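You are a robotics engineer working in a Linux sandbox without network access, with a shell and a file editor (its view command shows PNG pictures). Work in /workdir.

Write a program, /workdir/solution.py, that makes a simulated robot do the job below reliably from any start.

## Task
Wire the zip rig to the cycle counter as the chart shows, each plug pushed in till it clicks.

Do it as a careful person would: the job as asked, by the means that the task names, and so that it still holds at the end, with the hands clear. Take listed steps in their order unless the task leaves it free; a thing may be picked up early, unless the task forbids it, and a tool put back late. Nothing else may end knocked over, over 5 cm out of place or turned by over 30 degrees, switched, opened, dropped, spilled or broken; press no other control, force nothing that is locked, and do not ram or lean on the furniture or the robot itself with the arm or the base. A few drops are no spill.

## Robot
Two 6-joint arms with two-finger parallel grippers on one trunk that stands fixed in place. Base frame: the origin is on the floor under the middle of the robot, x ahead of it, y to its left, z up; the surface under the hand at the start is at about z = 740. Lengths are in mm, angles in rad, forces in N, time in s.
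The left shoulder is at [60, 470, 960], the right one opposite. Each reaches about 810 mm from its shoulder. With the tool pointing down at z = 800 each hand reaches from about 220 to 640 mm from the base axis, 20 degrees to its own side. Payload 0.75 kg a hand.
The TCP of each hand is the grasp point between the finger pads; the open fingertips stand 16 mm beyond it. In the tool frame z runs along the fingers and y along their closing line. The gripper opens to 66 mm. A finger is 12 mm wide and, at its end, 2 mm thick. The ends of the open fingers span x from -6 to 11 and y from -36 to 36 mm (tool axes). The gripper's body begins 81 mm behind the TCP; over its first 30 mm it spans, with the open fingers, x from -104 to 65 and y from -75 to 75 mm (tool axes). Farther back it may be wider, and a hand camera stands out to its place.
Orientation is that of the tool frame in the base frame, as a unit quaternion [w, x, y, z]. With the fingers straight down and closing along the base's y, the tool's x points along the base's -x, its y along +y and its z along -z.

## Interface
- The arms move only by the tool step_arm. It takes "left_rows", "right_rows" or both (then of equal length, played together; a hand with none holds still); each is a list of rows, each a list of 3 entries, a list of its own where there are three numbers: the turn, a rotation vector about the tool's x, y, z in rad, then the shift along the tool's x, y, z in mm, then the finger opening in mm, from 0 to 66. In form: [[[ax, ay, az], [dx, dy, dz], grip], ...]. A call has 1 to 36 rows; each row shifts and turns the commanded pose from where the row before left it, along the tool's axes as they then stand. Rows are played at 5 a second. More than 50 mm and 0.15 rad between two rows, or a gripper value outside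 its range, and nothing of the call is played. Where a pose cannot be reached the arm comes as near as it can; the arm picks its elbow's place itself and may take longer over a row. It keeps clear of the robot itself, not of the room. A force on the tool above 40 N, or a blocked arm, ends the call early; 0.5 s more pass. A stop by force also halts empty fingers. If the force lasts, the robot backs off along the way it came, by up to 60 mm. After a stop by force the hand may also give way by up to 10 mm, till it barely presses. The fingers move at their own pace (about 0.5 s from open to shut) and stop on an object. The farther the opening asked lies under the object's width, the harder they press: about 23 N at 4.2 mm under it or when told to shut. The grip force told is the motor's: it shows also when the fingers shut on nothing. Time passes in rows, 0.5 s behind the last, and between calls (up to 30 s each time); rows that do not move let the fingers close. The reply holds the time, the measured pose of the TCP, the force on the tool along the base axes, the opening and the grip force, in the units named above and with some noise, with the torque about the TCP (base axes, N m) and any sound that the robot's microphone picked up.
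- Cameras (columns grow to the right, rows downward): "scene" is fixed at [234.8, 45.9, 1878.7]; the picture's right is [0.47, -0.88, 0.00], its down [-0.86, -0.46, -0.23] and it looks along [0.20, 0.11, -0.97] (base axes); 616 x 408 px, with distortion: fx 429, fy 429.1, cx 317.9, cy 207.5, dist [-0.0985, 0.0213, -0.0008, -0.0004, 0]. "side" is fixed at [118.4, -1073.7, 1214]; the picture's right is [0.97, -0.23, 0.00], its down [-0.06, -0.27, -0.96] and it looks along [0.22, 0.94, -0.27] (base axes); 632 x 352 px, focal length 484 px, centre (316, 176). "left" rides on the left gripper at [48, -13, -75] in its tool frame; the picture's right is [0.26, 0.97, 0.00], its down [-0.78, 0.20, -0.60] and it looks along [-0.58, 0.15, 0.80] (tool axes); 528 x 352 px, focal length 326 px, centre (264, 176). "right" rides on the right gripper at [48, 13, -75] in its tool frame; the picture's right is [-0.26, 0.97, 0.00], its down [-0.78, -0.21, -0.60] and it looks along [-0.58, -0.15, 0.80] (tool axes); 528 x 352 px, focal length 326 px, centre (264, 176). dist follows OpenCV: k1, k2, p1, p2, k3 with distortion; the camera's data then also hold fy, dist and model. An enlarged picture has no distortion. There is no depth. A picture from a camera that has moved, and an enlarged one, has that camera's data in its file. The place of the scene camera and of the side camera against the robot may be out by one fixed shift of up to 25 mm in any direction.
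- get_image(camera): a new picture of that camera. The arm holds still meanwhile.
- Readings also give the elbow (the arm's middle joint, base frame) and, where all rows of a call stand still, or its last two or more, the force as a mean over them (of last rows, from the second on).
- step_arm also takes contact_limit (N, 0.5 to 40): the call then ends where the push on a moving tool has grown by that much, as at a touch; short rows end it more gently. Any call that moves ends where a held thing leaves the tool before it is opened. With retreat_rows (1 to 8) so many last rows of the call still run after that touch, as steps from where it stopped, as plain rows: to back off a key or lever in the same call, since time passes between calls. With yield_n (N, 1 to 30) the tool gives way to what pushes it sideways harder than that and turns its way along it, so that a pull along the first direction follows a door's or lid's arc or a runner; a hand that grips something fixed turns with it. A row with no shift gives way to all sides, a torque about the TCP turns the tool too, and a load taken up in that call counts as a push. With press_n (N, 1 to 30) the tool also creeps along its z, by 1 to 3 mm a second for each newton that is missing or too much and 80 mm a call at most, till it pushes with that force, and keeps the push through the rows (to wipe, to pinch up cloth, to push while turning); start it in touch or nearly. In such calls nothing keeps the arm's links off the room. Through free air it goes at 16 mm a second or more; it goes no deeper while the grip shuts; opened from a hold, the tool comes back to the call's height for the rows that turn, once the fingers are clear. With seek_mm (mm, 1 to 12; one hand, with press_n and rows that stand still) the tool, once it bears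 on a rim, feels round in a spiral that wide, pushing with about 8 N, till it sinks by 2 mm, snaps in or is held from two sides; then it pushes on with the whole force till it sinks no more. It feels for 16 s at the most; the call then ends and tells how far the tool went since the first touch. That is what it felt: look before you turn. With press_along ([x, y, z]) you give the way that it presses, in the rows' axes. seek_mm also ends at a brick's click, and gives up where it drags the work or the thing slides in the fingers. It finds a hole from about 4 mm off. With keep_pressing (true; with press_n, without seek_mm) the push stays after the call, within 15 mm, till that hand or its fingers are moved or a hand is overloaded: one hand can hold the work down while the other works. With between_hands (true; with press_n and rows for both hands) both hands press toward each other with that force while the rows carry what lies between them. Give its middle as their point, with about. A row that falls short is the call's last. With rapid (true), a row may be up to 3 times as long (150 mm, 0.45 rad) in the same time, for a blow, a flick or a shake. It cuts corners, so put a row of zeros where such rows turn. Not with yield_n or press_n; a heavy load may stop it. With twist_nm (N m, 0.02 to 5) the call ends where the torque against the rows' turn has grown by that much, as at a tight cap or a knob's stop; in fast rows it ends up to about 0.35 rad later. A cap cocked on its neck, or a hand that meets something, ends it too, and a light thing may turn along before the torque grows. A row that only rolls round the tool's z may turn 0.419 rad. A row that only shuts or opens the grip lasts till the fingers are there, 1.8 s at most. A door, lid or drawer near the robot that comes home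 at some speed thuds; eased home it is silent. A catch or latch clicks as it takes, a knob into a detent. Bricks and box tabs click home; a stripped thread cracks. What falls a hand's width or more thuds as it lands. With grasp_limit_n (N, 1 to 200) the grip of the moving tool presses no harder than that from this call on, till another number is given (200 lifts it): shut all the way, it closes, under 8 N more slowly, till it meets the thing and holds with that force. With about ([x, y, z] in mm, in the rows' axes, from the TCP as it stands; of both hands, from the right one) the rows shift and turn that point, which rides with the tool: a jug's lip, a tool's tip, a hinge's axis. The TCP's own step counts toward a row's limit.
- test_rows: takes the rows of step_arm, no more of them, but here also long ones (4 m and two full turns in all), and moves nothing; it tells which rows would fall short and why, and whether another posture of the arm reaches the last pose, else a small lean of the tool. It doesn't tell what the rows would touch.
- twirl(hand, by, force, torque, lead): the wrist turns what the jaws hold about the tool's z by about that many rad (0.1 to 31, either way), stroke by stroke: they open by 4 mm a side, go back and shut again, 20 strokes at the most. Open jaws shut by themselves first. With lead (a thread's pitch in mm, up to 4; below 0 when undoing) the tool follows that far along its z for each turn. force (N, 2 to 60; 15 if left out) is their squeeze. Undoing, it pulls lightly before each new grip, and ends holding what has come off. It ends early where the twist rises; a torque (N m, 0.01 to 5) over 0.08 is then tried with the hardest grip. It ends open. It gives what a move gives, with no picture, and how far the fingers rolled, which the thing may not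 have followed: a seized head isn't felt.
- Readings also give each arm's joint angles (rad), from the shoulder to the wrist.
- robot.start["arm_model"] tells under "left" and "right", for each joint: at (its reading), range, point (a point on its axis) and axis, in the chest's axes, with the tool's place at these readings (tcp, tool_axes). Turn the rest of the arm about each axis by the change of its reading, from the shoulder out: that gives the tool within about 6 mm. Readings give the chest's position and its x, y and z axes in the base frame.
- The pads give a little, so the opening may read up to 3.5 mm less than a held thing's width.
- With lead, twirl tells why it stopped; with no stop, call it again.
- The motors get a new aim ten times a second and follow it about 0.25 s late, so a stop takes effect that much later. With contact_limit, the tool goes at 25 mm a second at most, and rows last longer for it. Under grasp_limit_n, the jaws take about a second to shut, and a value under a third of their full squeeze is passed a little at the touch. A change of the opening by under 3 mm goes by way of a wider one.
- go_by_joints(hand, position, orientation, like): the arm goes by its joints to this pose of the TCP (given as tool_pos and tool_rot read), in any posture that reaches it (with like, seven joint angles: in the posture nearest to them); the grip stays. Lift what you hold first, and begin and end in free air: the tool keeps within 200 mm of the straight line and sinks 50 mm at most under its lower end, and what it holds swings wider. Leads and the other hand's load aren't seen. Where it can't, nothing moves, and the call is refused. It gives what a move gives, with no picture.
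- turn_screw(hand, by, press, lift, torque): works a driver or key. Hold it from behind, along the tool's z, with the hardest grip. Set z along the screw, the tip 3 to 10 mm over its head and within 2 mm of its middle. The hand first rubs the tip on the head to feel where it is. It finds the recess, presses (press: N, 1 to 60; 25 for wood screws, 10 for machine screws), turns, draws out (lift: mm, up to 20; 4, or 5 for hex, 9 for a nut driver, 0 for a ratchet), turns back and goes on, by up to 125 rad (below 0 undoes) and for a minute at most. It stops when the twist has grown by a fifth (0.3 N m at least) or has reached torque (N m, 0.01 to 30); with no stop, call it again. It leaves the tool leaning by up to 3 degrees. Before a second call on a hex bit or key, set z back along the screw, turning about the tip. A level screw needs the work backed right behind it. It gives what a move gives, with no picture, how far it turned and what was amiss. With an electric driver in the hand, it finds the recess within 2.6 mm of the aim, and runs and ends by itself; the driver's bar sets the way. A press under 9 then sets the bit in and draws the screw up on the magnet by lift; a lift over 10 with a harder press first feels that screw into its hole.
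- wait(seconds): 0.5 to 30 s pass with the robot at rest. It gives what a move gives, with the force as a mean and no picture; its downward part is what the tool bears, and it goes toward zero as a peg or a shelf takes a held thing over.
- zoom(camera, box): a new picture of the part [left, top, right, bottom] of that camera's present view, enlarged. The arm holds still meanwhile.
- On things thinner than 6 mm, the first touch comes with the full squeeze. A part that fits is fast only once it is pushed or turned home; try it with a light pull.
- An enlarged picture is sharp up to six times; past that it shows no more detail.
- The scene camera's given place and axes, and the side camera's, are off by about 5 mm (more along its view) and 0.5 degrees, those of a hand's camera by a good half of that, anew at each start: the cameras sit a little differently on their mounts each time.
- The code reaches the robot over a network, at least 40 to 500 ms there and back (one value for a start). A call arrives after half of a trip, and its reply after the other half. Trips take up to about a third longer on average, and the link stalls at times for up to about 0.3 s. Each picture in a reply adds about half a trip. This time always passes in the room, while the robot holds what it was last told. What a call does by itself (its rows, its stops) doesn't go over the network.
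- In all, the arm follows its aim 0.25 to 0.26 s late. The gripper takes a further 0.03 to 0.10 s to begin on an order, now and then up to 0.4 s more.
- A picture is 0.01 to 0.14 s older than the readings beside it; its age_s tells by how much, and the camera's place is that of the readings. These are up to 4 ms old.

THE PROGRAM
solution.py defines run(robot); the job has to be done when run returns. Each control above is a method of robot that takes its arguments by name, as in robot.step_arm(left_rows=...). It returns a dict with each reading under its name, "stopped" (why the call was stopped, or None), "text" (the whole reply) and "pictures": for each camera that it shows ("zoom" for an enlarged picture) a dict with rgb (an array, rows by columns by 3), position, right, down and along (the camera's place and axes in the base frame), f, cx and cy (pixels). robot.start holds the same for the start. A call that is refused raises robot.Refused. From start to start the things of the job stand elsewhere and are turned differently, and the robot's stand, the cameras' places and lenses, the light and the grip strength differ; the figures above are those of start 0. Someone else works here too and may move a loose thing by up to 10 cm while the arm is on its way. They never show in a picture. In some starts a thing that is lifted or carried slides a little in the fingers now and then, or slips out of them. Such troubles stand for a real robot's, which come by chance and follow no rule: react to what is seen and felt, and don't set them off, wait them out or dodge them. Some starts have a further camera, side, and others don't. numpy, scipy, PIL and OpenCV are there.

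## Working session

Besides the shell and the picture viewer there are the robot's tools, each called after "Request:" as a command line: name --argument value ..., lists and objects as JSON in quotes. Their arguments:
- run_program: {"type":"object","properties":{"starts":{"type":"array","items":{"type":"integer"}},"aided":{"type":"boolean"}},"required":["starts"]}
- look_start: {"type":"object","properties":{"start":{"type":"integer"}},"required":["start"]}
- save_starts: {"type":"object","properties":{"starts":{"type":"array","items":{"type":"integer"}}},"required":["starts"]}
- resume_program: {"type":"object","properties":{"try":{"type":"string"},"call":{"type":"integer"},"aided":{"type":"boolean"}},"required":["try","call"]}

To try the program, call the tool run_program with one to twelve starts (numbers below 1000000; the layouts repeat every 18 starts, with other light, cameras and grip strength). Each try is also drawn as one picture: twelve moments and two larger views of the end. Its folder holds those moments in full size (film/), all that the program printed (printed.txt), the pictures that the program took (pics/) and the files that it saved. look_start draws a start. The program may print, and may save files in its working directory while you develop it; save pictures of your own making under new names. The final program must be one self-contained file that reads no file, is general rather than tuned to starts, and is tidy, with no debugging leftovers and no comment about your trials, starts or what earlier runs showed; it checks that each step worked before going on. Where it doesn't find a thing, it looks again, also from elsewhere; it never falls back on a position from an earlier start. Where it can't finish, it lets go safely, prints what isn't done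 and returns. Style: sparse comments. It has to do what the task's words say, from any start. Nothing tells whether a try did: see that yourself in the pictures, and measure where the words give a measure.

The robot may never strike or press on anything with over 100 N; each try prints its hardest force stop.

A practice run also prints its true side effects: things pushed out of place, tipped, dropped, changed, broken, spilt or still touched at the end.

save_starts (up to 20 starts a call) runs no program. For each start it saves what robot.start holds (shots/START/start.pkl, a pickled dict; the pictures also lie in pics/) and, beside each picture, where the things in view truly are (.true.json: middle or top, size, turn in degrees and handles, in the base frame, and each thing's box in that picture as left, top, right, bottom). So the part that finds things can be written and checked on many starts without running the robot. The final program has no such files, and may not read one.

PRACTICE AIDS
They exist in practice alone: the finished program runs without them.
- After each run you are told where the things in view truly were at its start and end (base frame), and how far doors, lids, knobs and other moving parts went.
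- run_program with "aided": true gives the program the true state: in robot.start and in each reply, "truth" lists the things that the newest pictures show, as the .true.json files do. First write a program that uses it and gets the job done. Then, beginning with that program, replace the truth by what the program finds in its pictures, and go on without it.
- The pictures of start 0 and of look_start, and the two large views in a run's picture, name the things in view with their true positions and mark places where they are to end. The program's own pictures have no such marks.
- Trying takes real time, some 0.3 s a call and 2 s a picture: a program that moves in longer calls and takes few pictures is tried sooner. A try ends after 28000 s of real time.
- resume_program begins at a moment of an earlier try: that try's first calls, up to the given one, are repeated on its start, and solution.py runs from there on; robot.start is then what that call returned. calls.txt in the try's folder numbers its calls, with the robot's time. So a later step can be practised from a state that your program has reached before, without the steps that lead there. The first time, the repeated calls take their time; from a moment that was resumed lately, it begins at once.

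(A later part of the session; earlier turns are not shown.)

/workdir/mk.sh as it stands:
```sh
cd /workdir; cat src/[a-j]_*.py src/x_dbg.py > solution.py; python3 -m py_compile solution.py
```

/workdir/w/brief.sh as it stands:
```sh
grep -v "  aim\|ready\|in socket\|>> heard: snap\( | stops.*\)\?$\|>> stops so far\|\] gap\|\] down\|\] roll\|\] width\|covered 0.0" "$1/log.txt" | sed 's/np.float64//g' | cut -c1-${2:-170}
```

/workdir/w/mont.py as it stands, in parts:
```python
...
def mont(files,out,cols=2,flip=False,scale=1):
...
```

Request:
run_program --starts '[223,224,225,226,227,228,229,230,231,232,233,234]'

```text
start 223: the program ran to its end; ended at 658 s after 500 calls; force stops 0; side effects: none; picture: runs/042_start223/film.png
truly, at the start (base frame, mm): red lead middle [448.0, 186.0, 743.0]; red plug middle [423.0, 518.0, 747.0], turned 5.0 degrees; red plug middle [475.0, -146.0, 747.0], turned -176.0 degrees; yellow lead middle [228.0, 87.0, 743.0]; yellow plug middle [203.0, 419.0, 747.0], turned 4.0 degrees; yellow plug middle [254.0, -245.0, 747.0], turned -176.0 degrees; green lead middle [423.0, -34.0, 743.0]; green plug middle [367.0, 294.0, 747.0], turned 10.0 degrees; green plug middle [479.0, -363.0, 747.0], turned -170.0 degrees; white lead middle [338.0, 101.0, 743.0]; white plug middle [321.0, 434.0, 747.0], turned 3.0 degrees; white plug middle [355.0, -231.0, 747.0], turned -177.0 degrees; orange lead middle [493.0, 10.0, 743.0]; orange plug middle [498.0, 339.0, 747.0], turned -12.0 degrees; orange plug middle [536.0, -320.0, 747.0], turned -171.0 degrees
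truly, at the end (base frame, mm): red lead middle [369.0, 122.0, 755.0]; red plug middle [517.0, 325.0, 780.0], turned -90.0 degrees; red plug middle [517.0, -75.0, 780.0], turned -90.0 degrees; yellow lead middle [349.0, 139.0, 757.0]; yellow plug middle [517.0, 280.0, 780.0], turned -89.0 degrees; yellow plug middle [517.0, 15.0, 780.0], turned -90.0 degrees; green lead middle [374.0, 19.0, 756.0]; green plug middle [517.0, 235.0, 780.0], turned -90.0 degrees; green plug middle [517.0, -165.0, 780.0], turned -90.0 degrees; white lead middle [350.0, 91.0, 758.0]; white plug middle [517.0, 190.0, 780.0], turned -90.0 degrees; white plug middle [517.0, -30.0, 780.0], turned -90.0 degrees; orange lead middle [370.0, 49.0, 757.0]; orange plug middle [517.0, 145.0, 780.0], turned -90.0 degrees; orange plug middle [517.0, -120.0, 780.0], turned -90.0 degrees
All ten plugs are home.

start 224: the program ran to its end; ended at 745 s after 551 calls; force stops 0; side effects: none; picture: runs/042_start224/film.png
truly, at the start (base frame, mm): red lead middle [408.0, 0.0, 743.0]; red plug middle [345.0, 322.0, 747.0], turned 7.0 degrees; red plug middle [473.0, -321.0, 747.0], turned -179.0 degrees; yellow lead middle [264.0, -17.0, 743.0]; yellow plug middle [227.0, 314.0, 747.0], turned 7.0 degrees; yellow plug middle [303.0, -348.0, 747.0], turned -173.0 degrees; green lead middle [502.0, 34.0, 743.0]; green plug middle [488.0, 366.0, 747.0], turned 2.0 degrees; green plug middle [515.0, -299.0, 747.0], turned -178.0 degrees; white lead middle [290.0, 146.0, 743.0]; white plug middle [279.0, 479.0, 747.0], turned 2.0 degrees; white plug middle [301.0, -187.0, 747.0], turned -178.0 degrees; orange lead middle [403.0, 114.0, 744.0]; orange plug middle [379.0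, 445.0, 747.0], turned 6.0 degrees; orange plug middle [442.0, -215.0, 747.0], turned -167.0 degrees
truly, at the end (base frame, mm): red lead middle [370.0, 118.0, 756.0]; red plug middle [517.0, 325.0, 780.0], turned -90.0 degrees; red plug middle [517.0, -75.0, 780.0], turned -90.0 degrees; yellow lead middle [349.0, 149.0, 757.0]; yellow plug middle [517.0, 280.0, 780.0], turned -90.0 degrees; yellow plug middle [517.0, 15.0, 780.0], turned -90.0 degrees; green lead middle [371.0, 38.0, 754.0]; green plug middle [517.0, 235.0, 780.0], turned -90.0 degrees; green plug middle [517.0, -165.0, 780.0], turned -90.0 degrees; white lead middle [346.0, 81.0, 756.0]; white plug middle [517.0, 190.0, 780.0], turned -90.0 degrees; white plug middle [517.0, -30.0, 780.0], turned -90.0 degrees; orange lead middle [355.0, 31.0, 756.0]; orange plug middle [517.0, 145.0, 780.0], turned -90.0 degrees; orange plug middle [517.0, -120.0, 780.0], turned -90.0 degrees
All ten plugs are home.

start 225: the program ran to its end; ended at 773 s after 591 calls; force stops 0; side effects: none; picture: runs/042_start225/film.png
truly, at the start (base frame, mm): red lead middle [402.0, 150.0, 743.0]; red plug middle [406.0, 483.0, 747.0], turned -1.0 degrees; red plug middle [398.0, -183.0, 747.0], turned 179.0 degrees; yellow lead middle [257.0, 112.0, 743.0]; yellow plug middle [257.0, 445.0, 747.0], turned 0.0 degrees; yellow plug middle [259.0, -221.0, 747.0], turned -180.0 degrees; green lead middle [546.0, 135.0, 743.0]; green plug middle [539.0, 467.0, 747.0], turned -1.0 degrees; green plug middle [520.0, -195.0, 747.0], turned 171.0 degrees; white lead middle [374.0, 49.0, 743.0]; white plug middle [367.0, 382.0, 747.0], turned 1.0 degrees; white plug middle [382.0, -284.0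, 747.0], turned -179.0 degrees; orange lead middle [542.0, 227.0, 744.0]; orange plug middle [570.0, 556.0, 747.0], turned -2.0 degrees; orange plug middle [512.0, -100.0, 747.0], turned -173.0 degrees
truly, at the end (base frame, mm): red lead middle [420.0, 213.0, 757.0]; red plug middle [567.0, 425.0, 780.0], turned -90.0 degrees; red plug middle [566.0, 25.0, 780.0], turned -91.0 degrees; yellow lead middle [399.0, 252.0, 758.0]; yellow plug middle [567.0, 380.0, 780.0], turned -90.0 degrees; yellow plug middle [567.0, 115.0, 780.0], turned -89.0 degrees; green lead middle [422.0, 140.0, 754.0]; green plug middle [567.0, 335.0, 780.0], turned -90.0 degrees; green plug middle [567.0, -65.0, 780.0], turned -90.0 degrees; white lead middle [396.0, 187.0, 757.0]; white plug middle [566.0, 290.0, 780.0], turned -90.0 degrees; white plug middle [567.0, 70.0, 780.0], turned -90.0 degrees; orange lead middle [414.0, 134.0, 757.0]; orange plug middle [567.0, 245.0, 780.0], turned -90.0 degrees; orange plug middle [567.0, -20.0, 780.0], turned -90.0 degrees
All ten plugs are home.

start 226: the program ran to its end; ended at 708 s after 540 calls; force stops 0; side effects: none; picture: runs/042_start226/film.png
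truly, at the start (base frame, mm): red lead middle [347.0, 175.0, 743.0]; red plug middle [351.0, 508.0, 747.0], turned -1.0 degrees; red plug middle [341.0, -158.0, 747.0], turned 179.0 degrees; yellow lead middle [237.0, 220.0, 743.0]; yellow plug middle [255.0, 552.0, 747.0], turned -3.0 degrees; yellow plug middle [220.0, -113.0, 747.0], turned 177.0 degrees; green lead middle [332.0, 20.0, 749.0]; green plug middle [288.0, 332.0, 749.0], turned 32.0 degrees; green plug middle [276.0, -295.0, 747.0], turned 152.0 degrees; white lead middle [310.0, 166.0, 744.0]; white plug middle [312.0, 497.0, 747.0], turned 0.0 degrees; white plug middle [281.0, -161.0, 747.0], turned 161.0 degrees; orange lead middle [432.0, 132.0, 743.0]; orange plug middle [428.0, 465.0, 747.0], turned 1.0 degrees; orange plug middle [436.0, -201.0, 747.0], turned -179.0 degrees
truly, at the end (base frame, mm): red lead middle [372.0, 176.0, 754.0]; red plug middle [517.0, 375.0, 780.0], turned -89.0 degrees; red plug middle [517.0, -25.0, 780.0], turned -90.0 degrees; yellow lead middle [349.0, 196.0, 757.0]; yellow plug middle [517.0, 330.0, 780.0], turned -90.0 degrees; yellow plug middle [517.0, 65.0, 780.0], turned -90.0 degrees; green lead middle [377.0, 89.0, 757.0]; green plug middle [517.0, 285.0, 780.0], turned -89.0 degrees; green plug middle [517.0, -115.0, 780.0], turned -90.0 degrees; white lead middle [361.0, 171.0, 757.0]; white plug middle [517.0, 240.0, 780.0], turned -90.0 degrees; white plug middle [517.0, 20.0, 780.0], turned -90.0 degrees; orange lead middle [374.0, 114.0, 756.0]; orange plug middle [517.0, 195.0, 780.0], turned -90.0 degrees; orange plug middle [517.0, -70.0, 780.0], turned -90.0 degrees
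All ten plugs are home.

start 227: the program ran to its end; ended at 745 s after 533 calls; force stops 0; side effects: none; picture: runs/042_start227/film.png
truly, at the start (base frame, mm): red lead middle [328.0, 0.0, 744.0]; red plug middle [396.0, 322.0, 747.0], turned -18.0 degrees; red plug middle [307.0, -329.0, 747.0], turned 176.0 degrees; yellow lead middle [226.0, 83.0, 743.0]; yellow plug middle [211.0, 416.0, 747.0], turned 3.0 degrees; yellow plug middle [242.0, -249.0, 747.0], turned -177.0 degrees; green lead middle [356.0, 89.0, 743.0]; green plug middle [345.0, 419.0, 747.0], turned 0.0 degrees; green plug middle [325.0, -240.0, 747.0], turned 176.0 degrees; white lead middle [284.0, 116.0, 743.0]; white plug middle [287.0, 449.0, 747.0], turned -1.0 degrees; white plug middle [281.0, -217.0, 747.0], turned 179.0 degrees; orange lead middle [485.0, 71.0, 743.0]; orange plug middle [453.0, 403.0, 747.0], turned 6.0 degrees; orange plug middle [519.0, -260.0, 747.0], turned -174.0 degrees
truly, at the end (base frame, mm): red lead middle [373.0, 156.0, 756.0]; red plug middle [517.0, 375.0, 780.0], turned -90.0 degrees; yellow lead middle [350.0, 204.0, 757.0]; yellow plug middle [517.0, 330.0, 780.0], turned -90.0 degrees; yellow plug middle [517.0, 65.0, 780.0], turned -89.0 degrees; green lead middle [377.0, 106.0, 755.0]; green plug middle [517.0, 285.0, 780.0], turned -90.0 degrees; green plug middle [517.0, -115.0, 780.0], turned -90.0 degrees; white lead middle [346.0, 141.0, 756.0]; white plug middle [517.0, 240.0, 780.0], turned -90.0 degrees; white plug middle [517.0, 20.0, 780.0], turned -90.0 degrees; orange lead middle [363.0, 104.0, 756.0]; orange plug middle [517.0, 195.0, 780.0], turned -90.0 degrees; orange plug middle [517.0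, -70.0, 780.0], turned -90.0 degrees
yellow plug: the left hand fell short of its aim
All ten plugs are home.

start 228: the program ran to its end; ended at 794 s after 540 calls; force stops 0; side effects: none; picture: runs/042_start228/film.png
truly, at the start (base frame, mm): red lead middle [395.0, -57.0, 744.0]; red plug middle [336.0, 262.0, 747.0], turned -3.0 degrees; red plug middle [461.0, -375.0, 747.0], turned -178.0 degrees; yellow lead middle [285.0, 171.0, 743.0]; yellow plug middle [317.0, 503.0, 747.0], turned -5.0 degrees; yellow plug middle [255.0, -160.0, 747.0], turned 175.0 degrees; green lead middle [441.0, 1.0, 746.0]; green plug middle [303.0, 296.0, 751.0], turned 36.0 degrees; green plug middle [511.0, -323.0, 747.0], turned -169.0 degrees; white lead middle [401.0, 137.0, 743.0]; white plug middle [397.0, 470.0, 747.0], turned 3.0 degrees; white plug middle [376.0, -194.0, 747.0], turned 171.0 degrees; orange lead middle [434.0, 53.0, 743.0]; orange plug middle [447.0, 385.0, 747.0], turned -3.0 degrees; orange plug middle [410.0, -278.0, 747.0], turned 169.0 degrees
truly, at the end (base frame, mm): red lead middle [374.0, 122.0, 757.0]; red plug middle [517.0, 325.0, 780.0], turned -89.0 degrees; red plug middle [517.0, -75.0, 780.0], turned -90.0 degrees; yellow lead middle [351.0, 160.0, 755.0]; yellow plug middle [517.0, 280.0, 780.0], turned -90.0 degrees; yellow plug middle [517.0, 15.0, 780.0], turned -90.0 degrees; green lead middle [434.0, 55.0, 759.0]; green plug middle [517.0, 235.0, 780.0], turned -90.0 degrees; green plug middle [517.0, -165.0, 780.0], turned -90.0 degrees; white lead middle [348.0, 89.0, 754.0]; white plug middle [517.0, 190.0, 780.0], turned -90.0 degrees; white plug middle [516.0, -30.0, 780.0],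 turned -90.0 degrees; orange lead middle [440.0, 37.0, 756.0]; orange plug middle [517.0, 145.0, 780.0], turned -90.0 degrees; orange plug middle [517.0, -120.0, 780.0], turned 95.0 degrees
yellow plug: stopped in row 2 (right hand): the arm was blocked; the commanded pose is now the measured one
All ten plugs are home.

start 229: the program ran to its end; ended at 714 s after 502 calls; force stops 0; side effects: none; picture: runs/042_start229/film.png
truly, at the start (base frame, mm): red lead middle [314.0, -93.0, 743.0]; red plug middle [331.0, 239.0, 747.0], turned -3.0 degrees; red plug middle [297.0, -426.0, 747.0], turned 177.0 degrees; yellow lead middle [210.0, -99.0, 743.0]; yellow plug middle [206.0, 234.0, 747.0], turned 2.0 degrees; yellow plug middle [213.0, -432.0, 747.0], turned -180.0 degrees; green lead middle [361.0, 44.0, 743.0]; green plug middle [362.0, 377.0, 747.0], turned 0.0 degrees; green plug middle [359.0, -289.0, 747.0], turned 180.0 degrees; white lead middle [226.0, -3.0, 743.0]; white plug middle [210.0, 329.0, 747.0], turned 10.0 degrees; white plug middle [236.0, -336.0, 747.0], turned -178.0 degrees; orange lead middle [457.0, 87.0, 743.0]; orange plug middle [470.0, 420.0, 747.0], turned -2.0 degrees; orange plug middle [446.0, -246.0, 747.0], turned 178.0 degrees
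truly, at the end (base frame, mm): red lead middle [372.0, 57.0, 757.0]; red plug middle [517.0, 275.0, 780.0], turned -90.0 degrees; red plug middle [517.0, -125.0, 780.0], turned -90.0 degrees; yellow lead middle [354.0, 65.0, 759.0]; yellow plug middle [517.0, 230.0, 780.0], turned -90.0 degrees; yellow plug middle [517.0, -35.0, 780.0], turned -90.0 degrees; green lead middle [374.0, -1.0, 754.0]; green plug middle [517.0, 185.0, 780.0], turned -90.0 degrees; green plug middle [517.0, -215.0, 780.0], turned -90.0 degrees; white lead middle [347.0, 44.0, 756.0]; white plug middle [517.0, 140.0, 780.0], turned -90.0 degrees; white plug middle [517.0, -80.0, 780.0], turned -90.0 degrees; orange lead middle [364.0, 3.0, 756.0]; orange plug middle [517.0, 95.0, 780.0], turned -90.0 degrees; orange plug middle [517.0, -170.0, 780.0], turned -90.0 degrees
All ten plugs are home.

start 230: the program ran to its end; ended at 759 s after 498 calls; force stops 0; side effects: none; picture: runs/042_start230/film.png
truly, at the start (base frame, mm): red lead middle [280.0, 23.0, 745.0]; red plug middle [299.0, 345.0, 747.0], turned -17.0 degrees; red plug middle [301.0, -303.0, 747.0], turned 175.0 degrees; yellow lead middle [247.0, 98.0, 743.0]; yellow plug middle [256.0, 431.0, 747.0], turned -1.0 degrees; yellow plug middle [239.0, -235.0, 747.0], turned 178.0 degrees; green lead middle [436.0, 232.0, 743.0]; green plug middle [419.0, 563.0, 747.0], turned 5.0 degrees; green plug middle [464.0, -99.0, 747.0], turned -176.0 degrees; white lead middle [314.0, 141.0, 743.0]; white plug middle [321.0, 472.0, 747.0], turned -1.0 degrees; white plug middle [258.0, -183.0, 747.0], turned 164.0 degrees; orange lead middle [442.0, 58.0, 744.0]; orange plug middle [458.0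, 390.0, 747.0], turned -2.0 degrees; orange plug middle [431.0, -275.0, 747.0], turned 178.0 degrees
truly, at the end (base frame, mm): red lead middle [369.0, 173.0, 759.0]; red plug middle [517.0, 375.0, 780.0], turned -90.0 degrees; red plug middle [517.0, -25.0, 780.0], turned -90.0 degrees; yellow lead middle [354.0, 211.0, 755.0]; yellow plug middle [517.0, 330.0, 780.0], turned -90.0 degrees; yellow plug middle [517.0, 65.0, 780.0], turned -90.0 degrees; green lead middle [371.0, 90.0, 754.0]; green plug middle [516.0, 285.0, 780.0], turned -90.0 degrees; green plug middle [517.0, -115.0, 780.0], turned -90.0 degrees; white lead middle [346.0, 134.0, 756.0]; white plug middle [517.0, 240.0, 780.0], turned -90.0 degrees; white plug middle [517.0, 20.0, 780.0], turned -90.0 degrees; orange lead middle [352.0, 66.0, 755.0]; orange plug middle [517.0, 195.0, 780.0], turned -90.0 degrees; orange plug middle [517.0, -70.0, 780.0], turned -90.0 degrees
All ten plugs are home.

start 231: the program ran to its end; ended at 924 s after 539 calls; force stops 0; side effects: none; picture: runs/042_start231/film.png
truly, at the start (base frame, mm): red lead middle [353.0, -43.0, 744.0]; red plug middle [334.0, 286.0, 747.0], turned -1.0 degrees; red plug middle [380.0, -371.0, 747.0], turned 174.0 degrees; yellow lead middle [244.0, -52.0, 743.0]; yellow plug middle [213.0, 279.0, 747.0], turned 6.0 degrees; yellow plug middle [276.0, -383.0, 747.0], turned -174.0 degrees; green lead middle [493.0, 191.0, 743.0]; green plug middle [494.0, 523.0, 747.0], turned 0.0 degrees; green plug middle [490.0, -143.0, 747.0], turned 180.0 degrees; white lead middle [284.0, 51.0, 744.0]; white plug middle [301.0, 378.0, 747.0], turned 6.0 degrees; white plug middle [208.0, -270.0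, 747.0], turned 172.0 degrees; orange lead middle [388.0, 30.0, 743.0]; orange plug middle [442.0, 358.0, 747.0], turned -9.0 degrees; orange plug middle [341.0, -298.0, 747.0], turned 178.0 degrees
truly, at the end (base frame, mm): red lead middle [369.0, 121.0, 760.0]; red plug middle [517.0, 325.0, 780.0], turned -91.0 degrees; red plug middle [517.0, -75.0, 780.0], turned -90.0 degrees; yellow lead middle [351.0, 154.0, 756.0]; yellow plug middle [517.0, 280.0, 780.0], turned -89.0 degrees; yellow plug middle [517.0, 15.0, 780.0], turned -90.0 degrees; green lead middle [371.0, 38.0, 755.0]; green plug middle [517.0, 235.0, 780.0], turned -90.0 degrees; green plug middle [517.0, -165.0, 780.0], turned -90.0 degrees; white lead middle [348.0, 93.0, 756.0]; white plug middle [517.0, 190.0, 780.0], turned -90.0 degrees; white plug middle [517.0, -30.0, 780.0], turned -90.0 degrees; orange lead middle [352.0, 27.0, 755.0]; orange plug middle [517.0, 145.0, 780.0], turned -90.0 degrees; orange plug middle [517.0, -120.0, 780.0], turned -90.0 degrees
All ten plugs are home.

start 232: the program ran to its end; ended at 722 s after 580 calls; force stops 0; side effects: none; picture: runs/042_start232/film.png
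truly, at the start (base frame, mm): red lead middle [263.0, -21.0, 743.0]; red plug middle [310.0, 309.0, 747.0], turned -8.0 degrees; red plug middle [216.0, -351.0, 747.0], turned 172.0 degrees; yellow lead middle [239.0, 119.0, 743.0]; yellow plug middle [258.0, 451.0, 747.0], turned -3.0 degrees; yellow plug middle [200.0, -211.0, 747.0], turned 168.0 degrees; green lead middle [485.0, 47.0, 743.0]; green plug middle [475.0, 379.0, 747.0], turned 2.0 degrees; green plug middle [495.0, -286.0, 747.0], turned -178.0 degrees; white lead middle [322.0, 129.0, 743.0]; white plug middle [368.0, 459.0, 747.0], turned -8.0 degrees; white plug middle [276.0, -201.0, 747.0], turned 172.0 degrees; orange lead middle [425.0, 6.0, 743.0]; orange plug middle [432.0, 339.0, 747.0], turned -1.0 degrees; orange plug middle [418.0, -327.0, 747.0], turned 179.0 degrees
truly, at the end (base frame, mm): red lead middle [369.0, 122.0, 759.0]; red plug middle [517.0, 325.0, 780.0], turned -90.0 degrees; red plug middle [517.0, -75.0, 780.0], turned -90.0 degrees; yellow lead middle [348.0, 138.0, 759.0]; yellow plug middle [517.0, 280.0, 780.0], turned -89.0 degrees; yellow plug middle [517.0, 15.0, 780.0], turned -90.0 degrees; green lead middle [371.0, 37.0, 754.0]; green plug middle [517.0, 235.0, 780.0], turned -90.0 degrees; green plug middle [517.0, -165.0, 780.0], turned -91.0 degrees; white lead middle [351.0, 104.0, 755.0]; white plug middle [517.0, 190.0, 780.0], turned -90.0 degrees; white plug middle [517.0, -30.0, 780.0], turned -90.0 degrees; orange lead middle [351.0, 10.0, 755.0]; orange plug middle [516.0, 145.0, 780.0], turned -90.0 degrees; orange plug middle [517.0, -120.0, 780.0], turned -90.0 degrees
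All ten plugs are home.

start 233: the program ran to its end; ended at 817 s after 599 calls; force stops 0; side effects: none; picture: runs/042_start233/film.png
truly, at the start (base frame, mm): red lead middle [329.0, 188.0, 743.0]; red plug middle [334.0, 521.0, 747.0], turned -1.0 degrees; red plug middle [325.0, -144.0, 747.0], turned -178.0 degrees; yellow lead middle [219.0, 162.0, 743.0]; yellow plug middle [233.0, 494.0, 747.0], turned -2.0 degrees; yellow plug middle [206.0, -171.0, 747.0], turned 178.0 degrees; green lead middle [369.0, 56.0, 743.0]; green plug middle [404.0, 379.0, 747.0], turned 4.0 degrees; green plug middle [337.0, -268.0, 747.0], turned -177.0 degrees; white lead middle [380.0, 267.0, 744.0]; white plug middle [387.0, 600.0, 747.0], turned -2.0 degrees; white plug middle [381.0, -66.0, 747.0], turned 179.0 degrees; orange lead middle [486.0, 139.0, 743.0]; orange plug middle [496.0, 472.0, 747.0], turned -2.0 degrees; orange plug middle [477.0, -194.0, 747.0], turned 178.0 degrees
truly, at the end (base frame, mm): red lead middle [370.0, 227.0, 757.0]; red plug middle [517.0, 425.0, 780.0], turned -90.0 degrees; red plug middle [517.0, 25.0, 780.0], turned -90.0 degrees; yellow lead middle [349.0, 244.0, 757.0]; yellow plug middle [517.0, 380.0, 780.0], turned -90.0 degrees; yellow plug middle [517.0, 115.0, 780.0], turned -90.0 degrees; green lead middle [369.0, 136.0, 754.0]; green plug middle [517.0, 335.0, 780.0], turned -90.0 degrees; green plug middle [517.0, -65.0, 780.0], turned -90.0 degrees; white lead middle [348.0, 178.0, 755.0]; white plug middle [517.0, 290.0, 780.0], turned -90.0 degrees; white plug middle [517.0, 70.0, 780.0], turned -90.0 degrees; orange lead middle [351.0, 124.0, 755.0]; orange plug middle [517.0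, 245.0, 780.0], turned -90.0 degrees; orange plug middle [517.0, -20.0, 780.0], turned -90.0 degrees
yellow plug: the left hand has no clear way
Laying it down: the left hand has no clear way
All ten plugs are home.

start 234: the program ran to its end; ended at 697 s after 520 calls; force stops 0; side effects: none; picture: runs/042_start234/film.png
truly, at the start (base frame, mm): red lead middle [449.0, 62.0, 744.0]; red plug middle [402.0, 390.0, 747.0], turned 9.0 degrees; red plug middle [505.0, -265.0, 747.0], turned -171.0 degrees; yellow lead middle [343.0, 285.0, 743.0]; yellow plug middle [388.0, 614.0, 747.0], turned -8.0 degrees; yellow plug middle [298.0, -45.0, 747.0], turned 173.0 degrees; green lead middle [455.0, 216.0, 743.0]; green plug middle [451.0, 545.0, 747.0], turned 3.0 degrees; green plug middle [432.0, -114.0, 747.0], turned -174.0 degrees; white lead middle [303.0, 101.0, 743.0]; white plug middle [258.0, 430.0, 747.0], turned 8.0 degrees; white plug middle [349.0, -229.0, 747.0], turned -172.0 degrees; orange lead middle [508.0, 246.0, 743.0]; orange plug middle [529.0, 578.0, 747.0], turned -4.0 degrees; orange plug middle [522.0, -85.0, 747.0], turned -171.0 degrees
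truly, at the end (base frame, mm): red lead middle [424.0, 205.0, 757.0]; red plug middle [567.0, 425.0, 780.0], turned -90.0 degrees; red plug middle [567.0, 25.0, 780.0], turned -90.0 degrees; yellow lead middle [400.0, 258.0, 757.0]; yellow plug middle [567.0, 380.0, 780.0], turned -90.0 degrees; yellow plug middle [567.0, 115.0, 780.0], turned -90.0 degrees; green lead middle [430.0, 157.0, 754.0]; green plug middle [567.0, 335.0, 780.0], turned -90.0 degrees; green plug middle [567.0, -65.0, 780.0], turned -90.0 degrees; white lead middle [395.0, 176.0, 758.0]; white plug middle [567.0, 290.0, 780.0], turned -90.0 degrees; white plug middle [567.0, 70.0, 780.0], turned -90.0 degrees; orange lead middle [414.0, 115.0, 756.0]; orange plug middle [567.0, 245.0, 780.0], turned -90.0 degrees; orange plug middle [567.0, -20.0, 780.0], turned -90.0 degrees
red plug: the fingers didn't get down beside it
All ten plugs are home.
```

View /workdir/runs/042_start227/film.png

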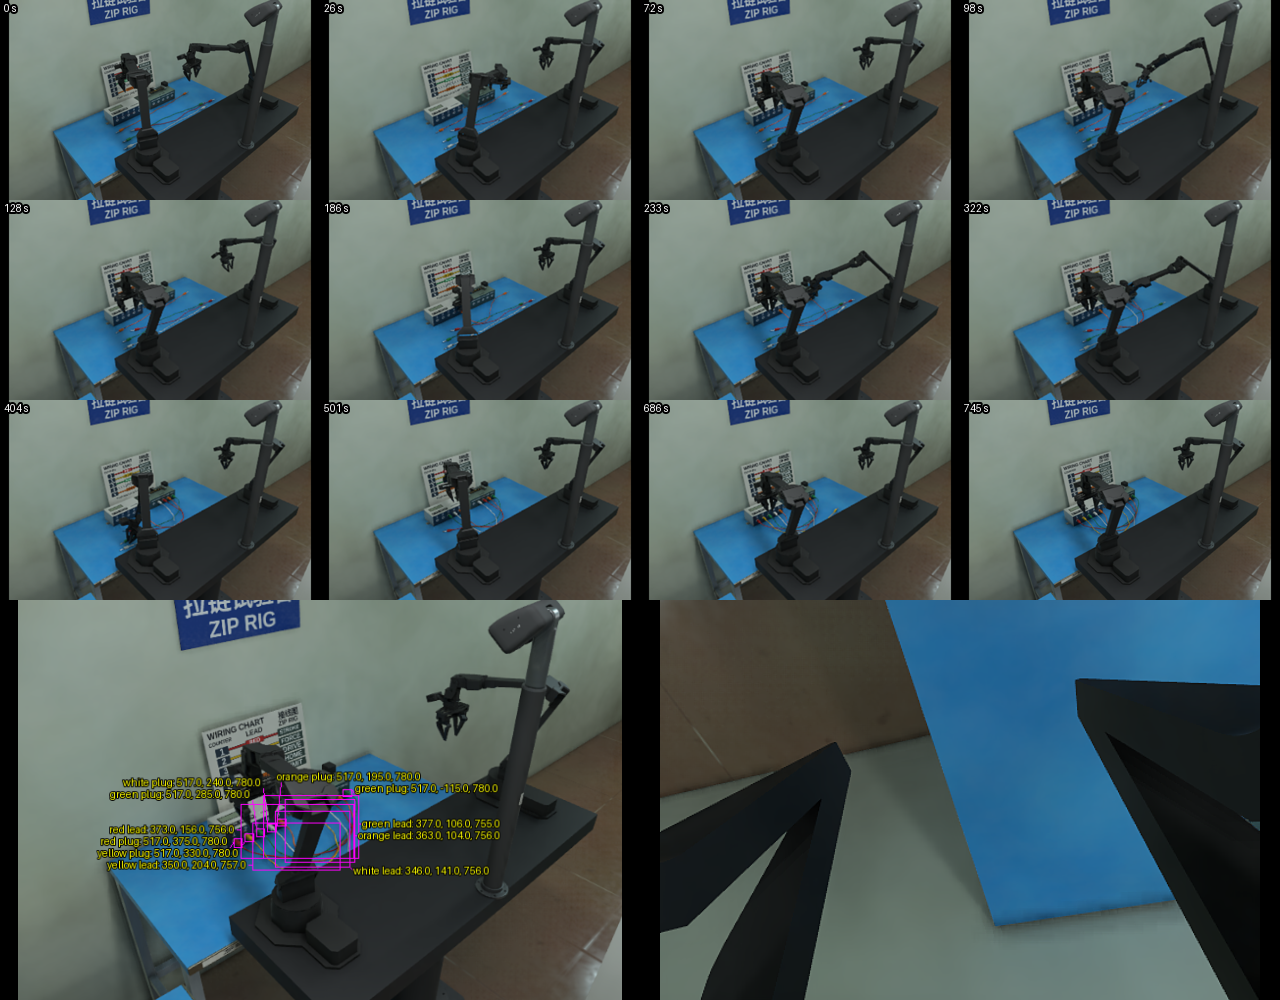

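```bash
cd /workdir; for s in 227 228; do ls runs/042_start$s; ls runs/042_start$s/pics | grep png | tail -4; ls runs/042_start$s/film | tail -5; done; cat w/mont.py; cp solution.py dev/final_b.py; rm -rf dev/src042; cp -r src dev/src042; df -h /workdir | tail -1
```

```text
calls.txt
film
film.png
pics
printed.txt
solution.py
540_left.png
550_zoom.png
577_left.png
581_right.png
07_322s.png
08_404s.png
09_501s.png
10_686s.png
11_745s.png
calls.txt
film
film.png
pics
printed.txt
solution.py
553_left.png
560_zoom.png
584_left.png
589_right.png
07_323s.png
08_450s.png
09_556s.png
10_722s.png
11_794s.png
import sys,cv2,numpy as np
def mont(files,out,cols=2,flip=False,scale=1):
    ims=[]
    for f in files:
        im=cv2.imread(f) if isinstance(f,str) else f
        if flip: im=im[::-1,::-1].copy()
        if scale!=1: im=cv2.resize(im,None,fx=scale,fy=scale,interpolation=cv2.INTER_AREA if scale<1 else cv2.INTER_CUBIC)
        if isinstance(f,str): cv2.putText(im,f.split('/')[-1][:-4],(3,14),0,.5,(0,255,255),1)
        ims.append(im)
    H=max(i.shape[0] for i in ims);W=max(i.shape[1] for i in ims)
    rows=-(-len(ims)//cols)
    M=np.zeros((rows*H,cols*W,3),np.uint8)
    for k,i in enumerate(ims): M[k//cols*H:k//cols*H+i.shape[0],k%cols*W:k%cols*W+i.shape[1]]=i
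    cv2.imwrite(out,M)
if __name__=='__main__':
    mont(sys.argv[5:],sys.argv[1],int(sys.argv[2]),bool(int(sys.argv[3])),float(sys.argv[4]))
/dev/vda        252G  6.2G   75G   8% /
```

```bash
cd /workdir && python3 - <<'E'
import sys,glob;sys.path.insert(0,'w')
from mont import mont
fs=[]
for s in (227,228):
    p=sorted(glob.glob(f'runs/042_start{s}/pics/*.png'))
    fs+=p[-2:]
mont(fs,'w/m.png',2,True,1.3)
E
```

```text
(no output)
```

View /workdir/w/m.png

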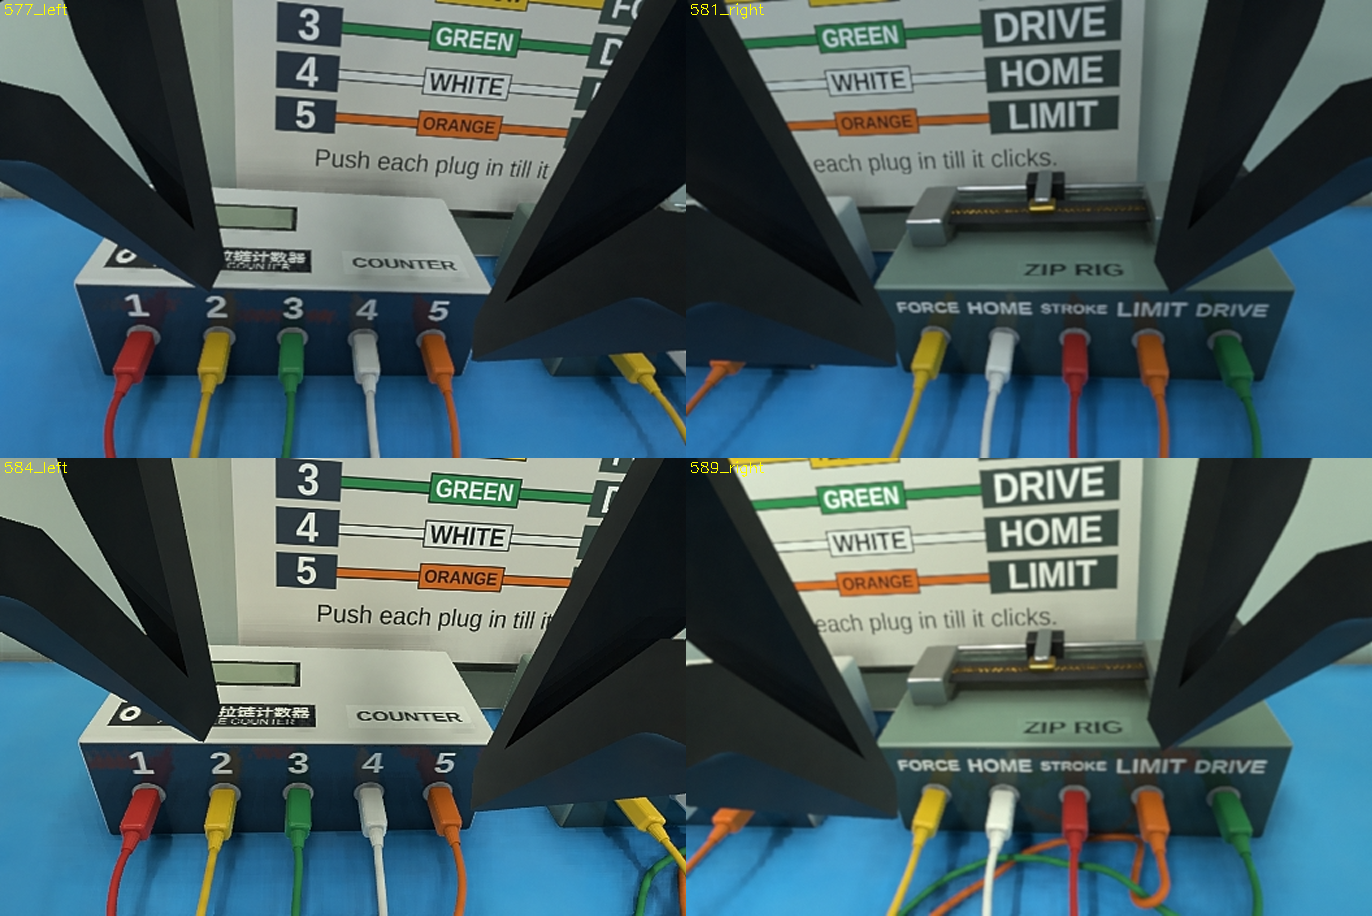

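```bash
cd /workdir && sh mk.sh && echo ok
```

```text
ok
```

Request:
run_program --starts '[227,228,233,234]' --aided true

```text
start 227: the program ran to its end; ended at 724 s after 527 calls; force stops 0; side effects: none; picture: runs/043_start227/film.png
truly, at the start (base frame, mm): red lead middle [328.0, 0.0, 744.0]; red plug middle [396.0, 322.0, 747.0], turned -18.0 degrees; red plug middle [307.0, -329.0, 747.0], turned 176.0 degrees; yellow lead middle [226.0, 83.0, 743.0]; yellow plug middle [211.0, 416.0, 747.0], turned 3.0 degrees; yellow plug middle [242.0, -249.0, 747.0], turned -177.0 degrees; green lead middle [356.0, 89.0, 743.0]; green plug middle [345.0, 419.0, 747.0], turned 0.0 degrees; green plug middle [325.0, -240.0, 747.0], turned 176.0 degrees; white lead middle [284.0, 116.0, 743.0]; white plug middle [287.0, 449.0, 747.0], turned -1.0 degrees; white plug middle [281.0, -217.0, 747.0], turned 179.0 degrees; orange lead middle [485.0, 71.0, 743.0]; orange plug middle [453.0, 403.0, 747.0], turned 6.0 degrees; orange plug middle [519.0, -260.0, 747.0], turned -174.0 degrees
truly, at the end (base frame, mm): red lead middle [373.0, 160.0, 756.0]; red plug middle [517.0, 375.0, 780.0], turned -90.0 degrees; yellow lead middle [349.0, 202.0, 757.0]; yellow plug middle [517.0, 330.0, 780.0], turned -90.0 degrees; yellow plug middle [517.0, 65.0, 780.0], turned -90.0 degrees; green lead middle [378.0, 108.0, 755.0]; green plug middle [517.0, 285.0, 780.0], turned -90.0 degrees; green plug middle [517.0, -115.0, 780.0], turned -90.0 degrees; white lead middle [347.0, 144.0, 757.0]; white plug middle [517.0, 240.0, 780.0], turned -90.0 degrees; white plug middle [517.0, 20.0, 780.0], turned -90.0 degrees; orange lead middle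 [354.0, 73.0, 755.0]; orange plug middle [517.0, 195.0, 780.0], turned -90.0 degrees; orange plug middle [517.0, -70.0, 780.0], turned -90.0 degrees
[527] All ten plugs are home.
[527] seated [True, True, True, True, True, True, True, True, True, True] cpu 23.805852357

start 228: the program ran to its end; ended at 762 s after 500 calls; force stops 0; side effects: none; picture: runs/043_start228/film.png
truly, at the start (base frame, mm): red lead middle [395.0, -57.0, 744.0]; red plug middle [336.0, 262.0, 747.0], turned -3.0 degrees; red plug middle [461.0, -375.0, 747.0], turned -178.0 degrees; yellow lead middle [285.0, 171.0, 743.0]; yellow plug middle [317.0, 503.0, 747.0], turned -5.0 degrees; yellow plug middle [255.0, -160.0, 747.0], turned 175.0 degrees; green lead middle [441.0, 1.0, 746.0]; green plug middle [303.0, 296.0, 751.0], turned 36.0 degrees; green plug middle [511.0, -323.0, 747.0], turned -169.0 degrees; white lead middle [401.0, 137.0, 743.0]; white plug middle [397.0, 470.0, 747.0], turned 3.0 degrees; white plug middle [376.0, -194.0, 747.0], turned 171.0 degrees; orange lead middle [434.0, 53.0, 743.0]; orange plug middle [447.0, 385.0, 747.0], turned -3.0 degrees; orange plug middle [410.0, -278.0, 747.0], turned 169.0 degrees
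truly, at the end (base frame, mm): red lead middle [368.0, 116.0, 759.0]; red plug middle [517.0, 325.0, 780.0], turned -90.0 degrees; red plug middle [517.0, -75.0, 780.0], turned -90.0 degrees; yellow lead middle [426.0, 164.0, 774.0]; yellow plug middle [517.0, 280.0, 780.0], turned -90.0 degrees; yellow plug middle [517.0, 15.0, 780.0], turned -90.0 degrees; green lead middle [371.0, 37.0, 758.0]; green plug middle [517.0, 235.0, 780.0], turned -90.0 degrees; green plug middle [516.0, -165.0, 780.0], turned -90.0 degrees; white lead middle [366.0, 94.0, 756.0]; white plug middle [517.0, 190.0, 780.0], turned -90.0 degrees; white plug middle [517.0, -30.0, 780.0], turned -90.0 degrees; orange lead middle [354.0, 8.0, 754.0]; orange plug middle [516.0, 145.0, 780.0], turned -90.0 degrees; orange plug middle [517.0, -120.0, 780.0], turned -90.0 degrees
[500] All ten plugs are home.
[500] seated [True, True, True, True, True, True, True, True, True, True] cpu 25.764381367

start 233: the program ran to its end; ended at 841 s after 631 calls; force stops 0; side effects: none; picture: runs/043_start233/film.png
truly, at the start (base frame, mm): red lead middle [329.0, 188.0, 743.0]; red plug middle [334.0, 521.0, 747.0], turned -1.0 degrees; red plug middle [325.0, -144.0, 747.0], turned -178.0 degrees; yellow lead middle [219.0, 162.0, 743.0]; yellow plug middle [233.0, 494.0, 747.0], turned -2.0 degrees; yellow plug middle [206.0, -171.0, 747.0], turned 178.0 degrees; green lead middle [369.0, 56.0, 743.0]; green plug middle [404.0, 379.0, 747.0], turned 4.0 degrees; green plug middle [337.0, -268.0, 747.0], turned -177.0 degrees; white lead middle [380.0, 267.0, 744.0]; white plug middle [387.0, 600.0, 747.0], turned -2.0 degrees; white plug middle [381.0, -66.0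, 747.0], turned 179.0 degrees; orange lead middle [486.0, 139.0, 743.0]; orange plug middle [496.0, 472.0, 747.0], turned -2.0 degrees; orange plug middle [477.0, -194.0, 747.0], turned 178.0 degrees
truly, at the end (base frame, mm): red lead middle [370.0, 222.0, 756.0]; red plug middle [517.0, 425.0, 780.0], turned -90.0 degrees; red plug middle [517.0, 25.0, 780.0], turned -90.0 degrees; yellow lead middle [350.0, 242.0, 757.0]; yellow plug middle [517.0, 380.0, 780.0], turned -90.0 degrees; yellow plug middle [517.0, 115.0, 780.0], turned -90.0 degrees; green lead middle [370.0, 136.0, 754.0]; green plug middle [517.0, 335.0, 780.0], turned -90.0 degrees; green plug middle [517.0, -65.0, 780.0], turned -90.0 degrees; white lead middle [346.0, 186.0, 756.0]; white plug middle [517.0, 290.0, 780.0], turned -90.0 degrees; white plug middle [517.0, 70.0, 780.0], turned -90.0 degrees; orange lead middle [354.0, 123.0, 755.0]; orange plug middle [517.0, 245.0, 780.0], turned -90.0 degrees; orange plug middle [517.0, -20.0, 780.0], turned -90.0 degrees
[465] yellow plug: the left hand has no clear way
[465] Laying it down: the left hand has no clear way
[631] All ten plugs are home.
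[631] seated [True, True, True, True, True, True, True, True, True, True] cpu 29.898036581

start 234: the program ran to its end; ended at 695 s after 523 calls; force stops 0; side effects: none; picture: runs/043_start234/film.png
truly, at the start (base frame, mm): red lead middle [449.0, 62.0, 744.0]; red plug middle [402.0, 390.0, 747.0], turned 9.0 degrees; red plug middle [505.0, -265.0, 747.0], turned -171.0 degrees; yellow lead middle [343.0, 285.0, 743.0]; yellow plug middle [388.0, 614.0, 747.0], turned -8.0 degrees; yellow plug middle [298.0, -45.0, 747.0], turned 173.0 degrees; green lead middle [455.0, 216.0, 743.0]; green plug middle [451.0, 545.0, 747.0], turned 3.0 degrees; green plug middle [432.0, -114.0, 747.0], turned -174.0 degrees; white lead middle [303.0, 101.0, 743.0]; white plug middle [258.0, 430.0, 747.0], turned 8.0 degrees; white plug middle [349.0, -229.0, 747.0], turned -172.0 degrees; orange lead middle [508.0, 246.0, 743.0]; orange plug middle [529.0, 578.0, 747.0], turned -4.0 degrees; orange plug middle [522.0, -85.0, 747.0], turned -171.0 degrees
truly, at the end (base frame, mm): red lead middle [424.0, 205.0, 757.0]; red plug middle [566.0, 425.0, 780.0], turned -90.0 degrees; red plug middle [567.0, 25.0, 780.0], turned -90.0 degrees; yellow lead middle [399.0, 258.0, 757.0]; yellow plug middle [566.0, 380.0, 780.0], turned -90.0 degrees; yellow plug middle [567.0, 115.0, 780.0], turned -90.0 degrees; green lead middle [432.0, 161.0, 754.0]; green plug middle [567.0, 335.0, 780.0], turned -90.0 degrees; green plug middle [567.0, -65.0, 780.0], turned -91.0 degrees; white lead middle [395.0, 176.0, 758.0]; white plug middle [567.0, 290.0, 780.0], turned -90.0 degrees; white plug middle [566.0, 70.0, 780.0], turned -90.0 degrees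; orange lead middle [415.0, 113.0, 756.0]; orange plug middle [566.0, 245.0, 780.0], turned -90.0 degrees; orange plug middle [567.0, -20.0, 780.0], turned -90.0 degrees
[523] All ten plugs are home.
[523] seated [True, True, True, True, True, True, True, True, True, True] cpu 24.19384529
```

```bash
cd /workdir && sh w/brief.sh runs/043_start233 | awk -F'[][]' '$2>=440' | head -70; for s in 227 228 233 234; do grep -c search runs/043_start$s/log.txt; done
```

```text
[448] == 0 yellow [ 195.2 -159.6  746.7] -93 [513.6 114.6 780. ]
[451] swing left [ 0. -0.  0. -0.  0. -0.] None 609.5
[455] swing right [ 0.  0. -0. -0.  0.  0.] None 614.4
[458] grip left 0 [ 22. -15.] True 12.05 clutter 0.0 False
[459] pre 1.0 [ 196.  -161.5  747.2] [ 0.5 -1.8  0.4] -0.0
[465] !! yellow plug: the left hand has no clear way
[465] !! Laying it down: the left hand has no clear way
[472] search 1 (470, 140, 0, 0.6)
[475] search 1 (470, 250, 0, 0.6)
[478] search 1 (470, 360, 0, 0.6)
[481] search 1 (470, 470, 0, 0.6)
[484] search 1 (470, 580, 0, 0.6)
[487] search 1 (470, -30, 0, 0.6)
[488] swing left [ 0. -0. -0. -0.  0.  0.] None 652.1
[491] search 1 (470, -140, 0, 0.6)
[494] search 1 (470, -250, 0, 0.6)
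[497] search 1 (470, -360, 0, 0.6)
[500] search 1 (470, -470, 0, 0.6)
[503] search 1 (285, 25, 0, 0.6)
[506] == 0 yellow [ 195.  -158.5  746.6] -91 [513.6 114.6 780. ]
[512] grip right -29 [  0. -18.] False 13.6 clutter 0.0 False
[514] pre 1.0 [ 191.8 -161.8  746.8] [-2.  -1.6  0. ] 0.08
[518] slide
[520] spot [ 285.  -160.2  747. ] -75.0
[524] laid [ 0.2 -0.2  1. ] 2.8 [0.2 0.6 3.1]
[526] == 0 yellow [ 285.  -160.2  747. ] -75 [513.6 114.6 780. ]
[531] swing right [ 0. -0. -0. -0.  0.  0.] None 705.5
[534] grip left 0 [30.  0.] True 1.31 clutter 0.0 False
[535] pre 1.0 [ 284.1 -160.5  748.6] [0.7 0.4 2. ] 0.12
[540] slide
[545] hold 0.91 [ 1.   1.  -4.1] [-0.   0.5 -0.4] ring [ 0.   0.3 -0.6]
[567] == 1 yellow [225.4 485.  746.8] 86 [514.3 379.8 780. ]
[574] grip left 0 [ 0. 18.] False 11.6 clutter 0.0 False
[575] pre 1.0 [225.7 533.8 747.2] [-0.9 -0.   0.6] 0.14
[579] spot [309.  533.9 747. ] 75.0
[584] laid [-1.8 -0.3  2. ] 12.7 [-1.3  0.3  2.1]
[586] == 1 yellow [309.  533.9 747. ] 75 [514.3 379.8 780. ]
[593] grip left 0 [22.  8.] True 3.03 clutter 0.0 False
[594] pre 1.0 [306.9 534.9 746.9] [-1.6  0.3  0.2] 0.65
[601] hold 1.0 [-1.6  1.   0.3] [0.  1.3 1. ] ring [ 0.  -0.1 -0.9]
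[627] swing left [ 0. -0.  0. -0. -0.  0.] None 833.9
[631] swing right [ 0. -0. -0. -0. -0.  0.] None 840.7
[631] !! All ten plugs are home.
[631] !! seated [True, True, True, True, True, True, True, True, True, True] cpu 29.9
0
0
13
0
```

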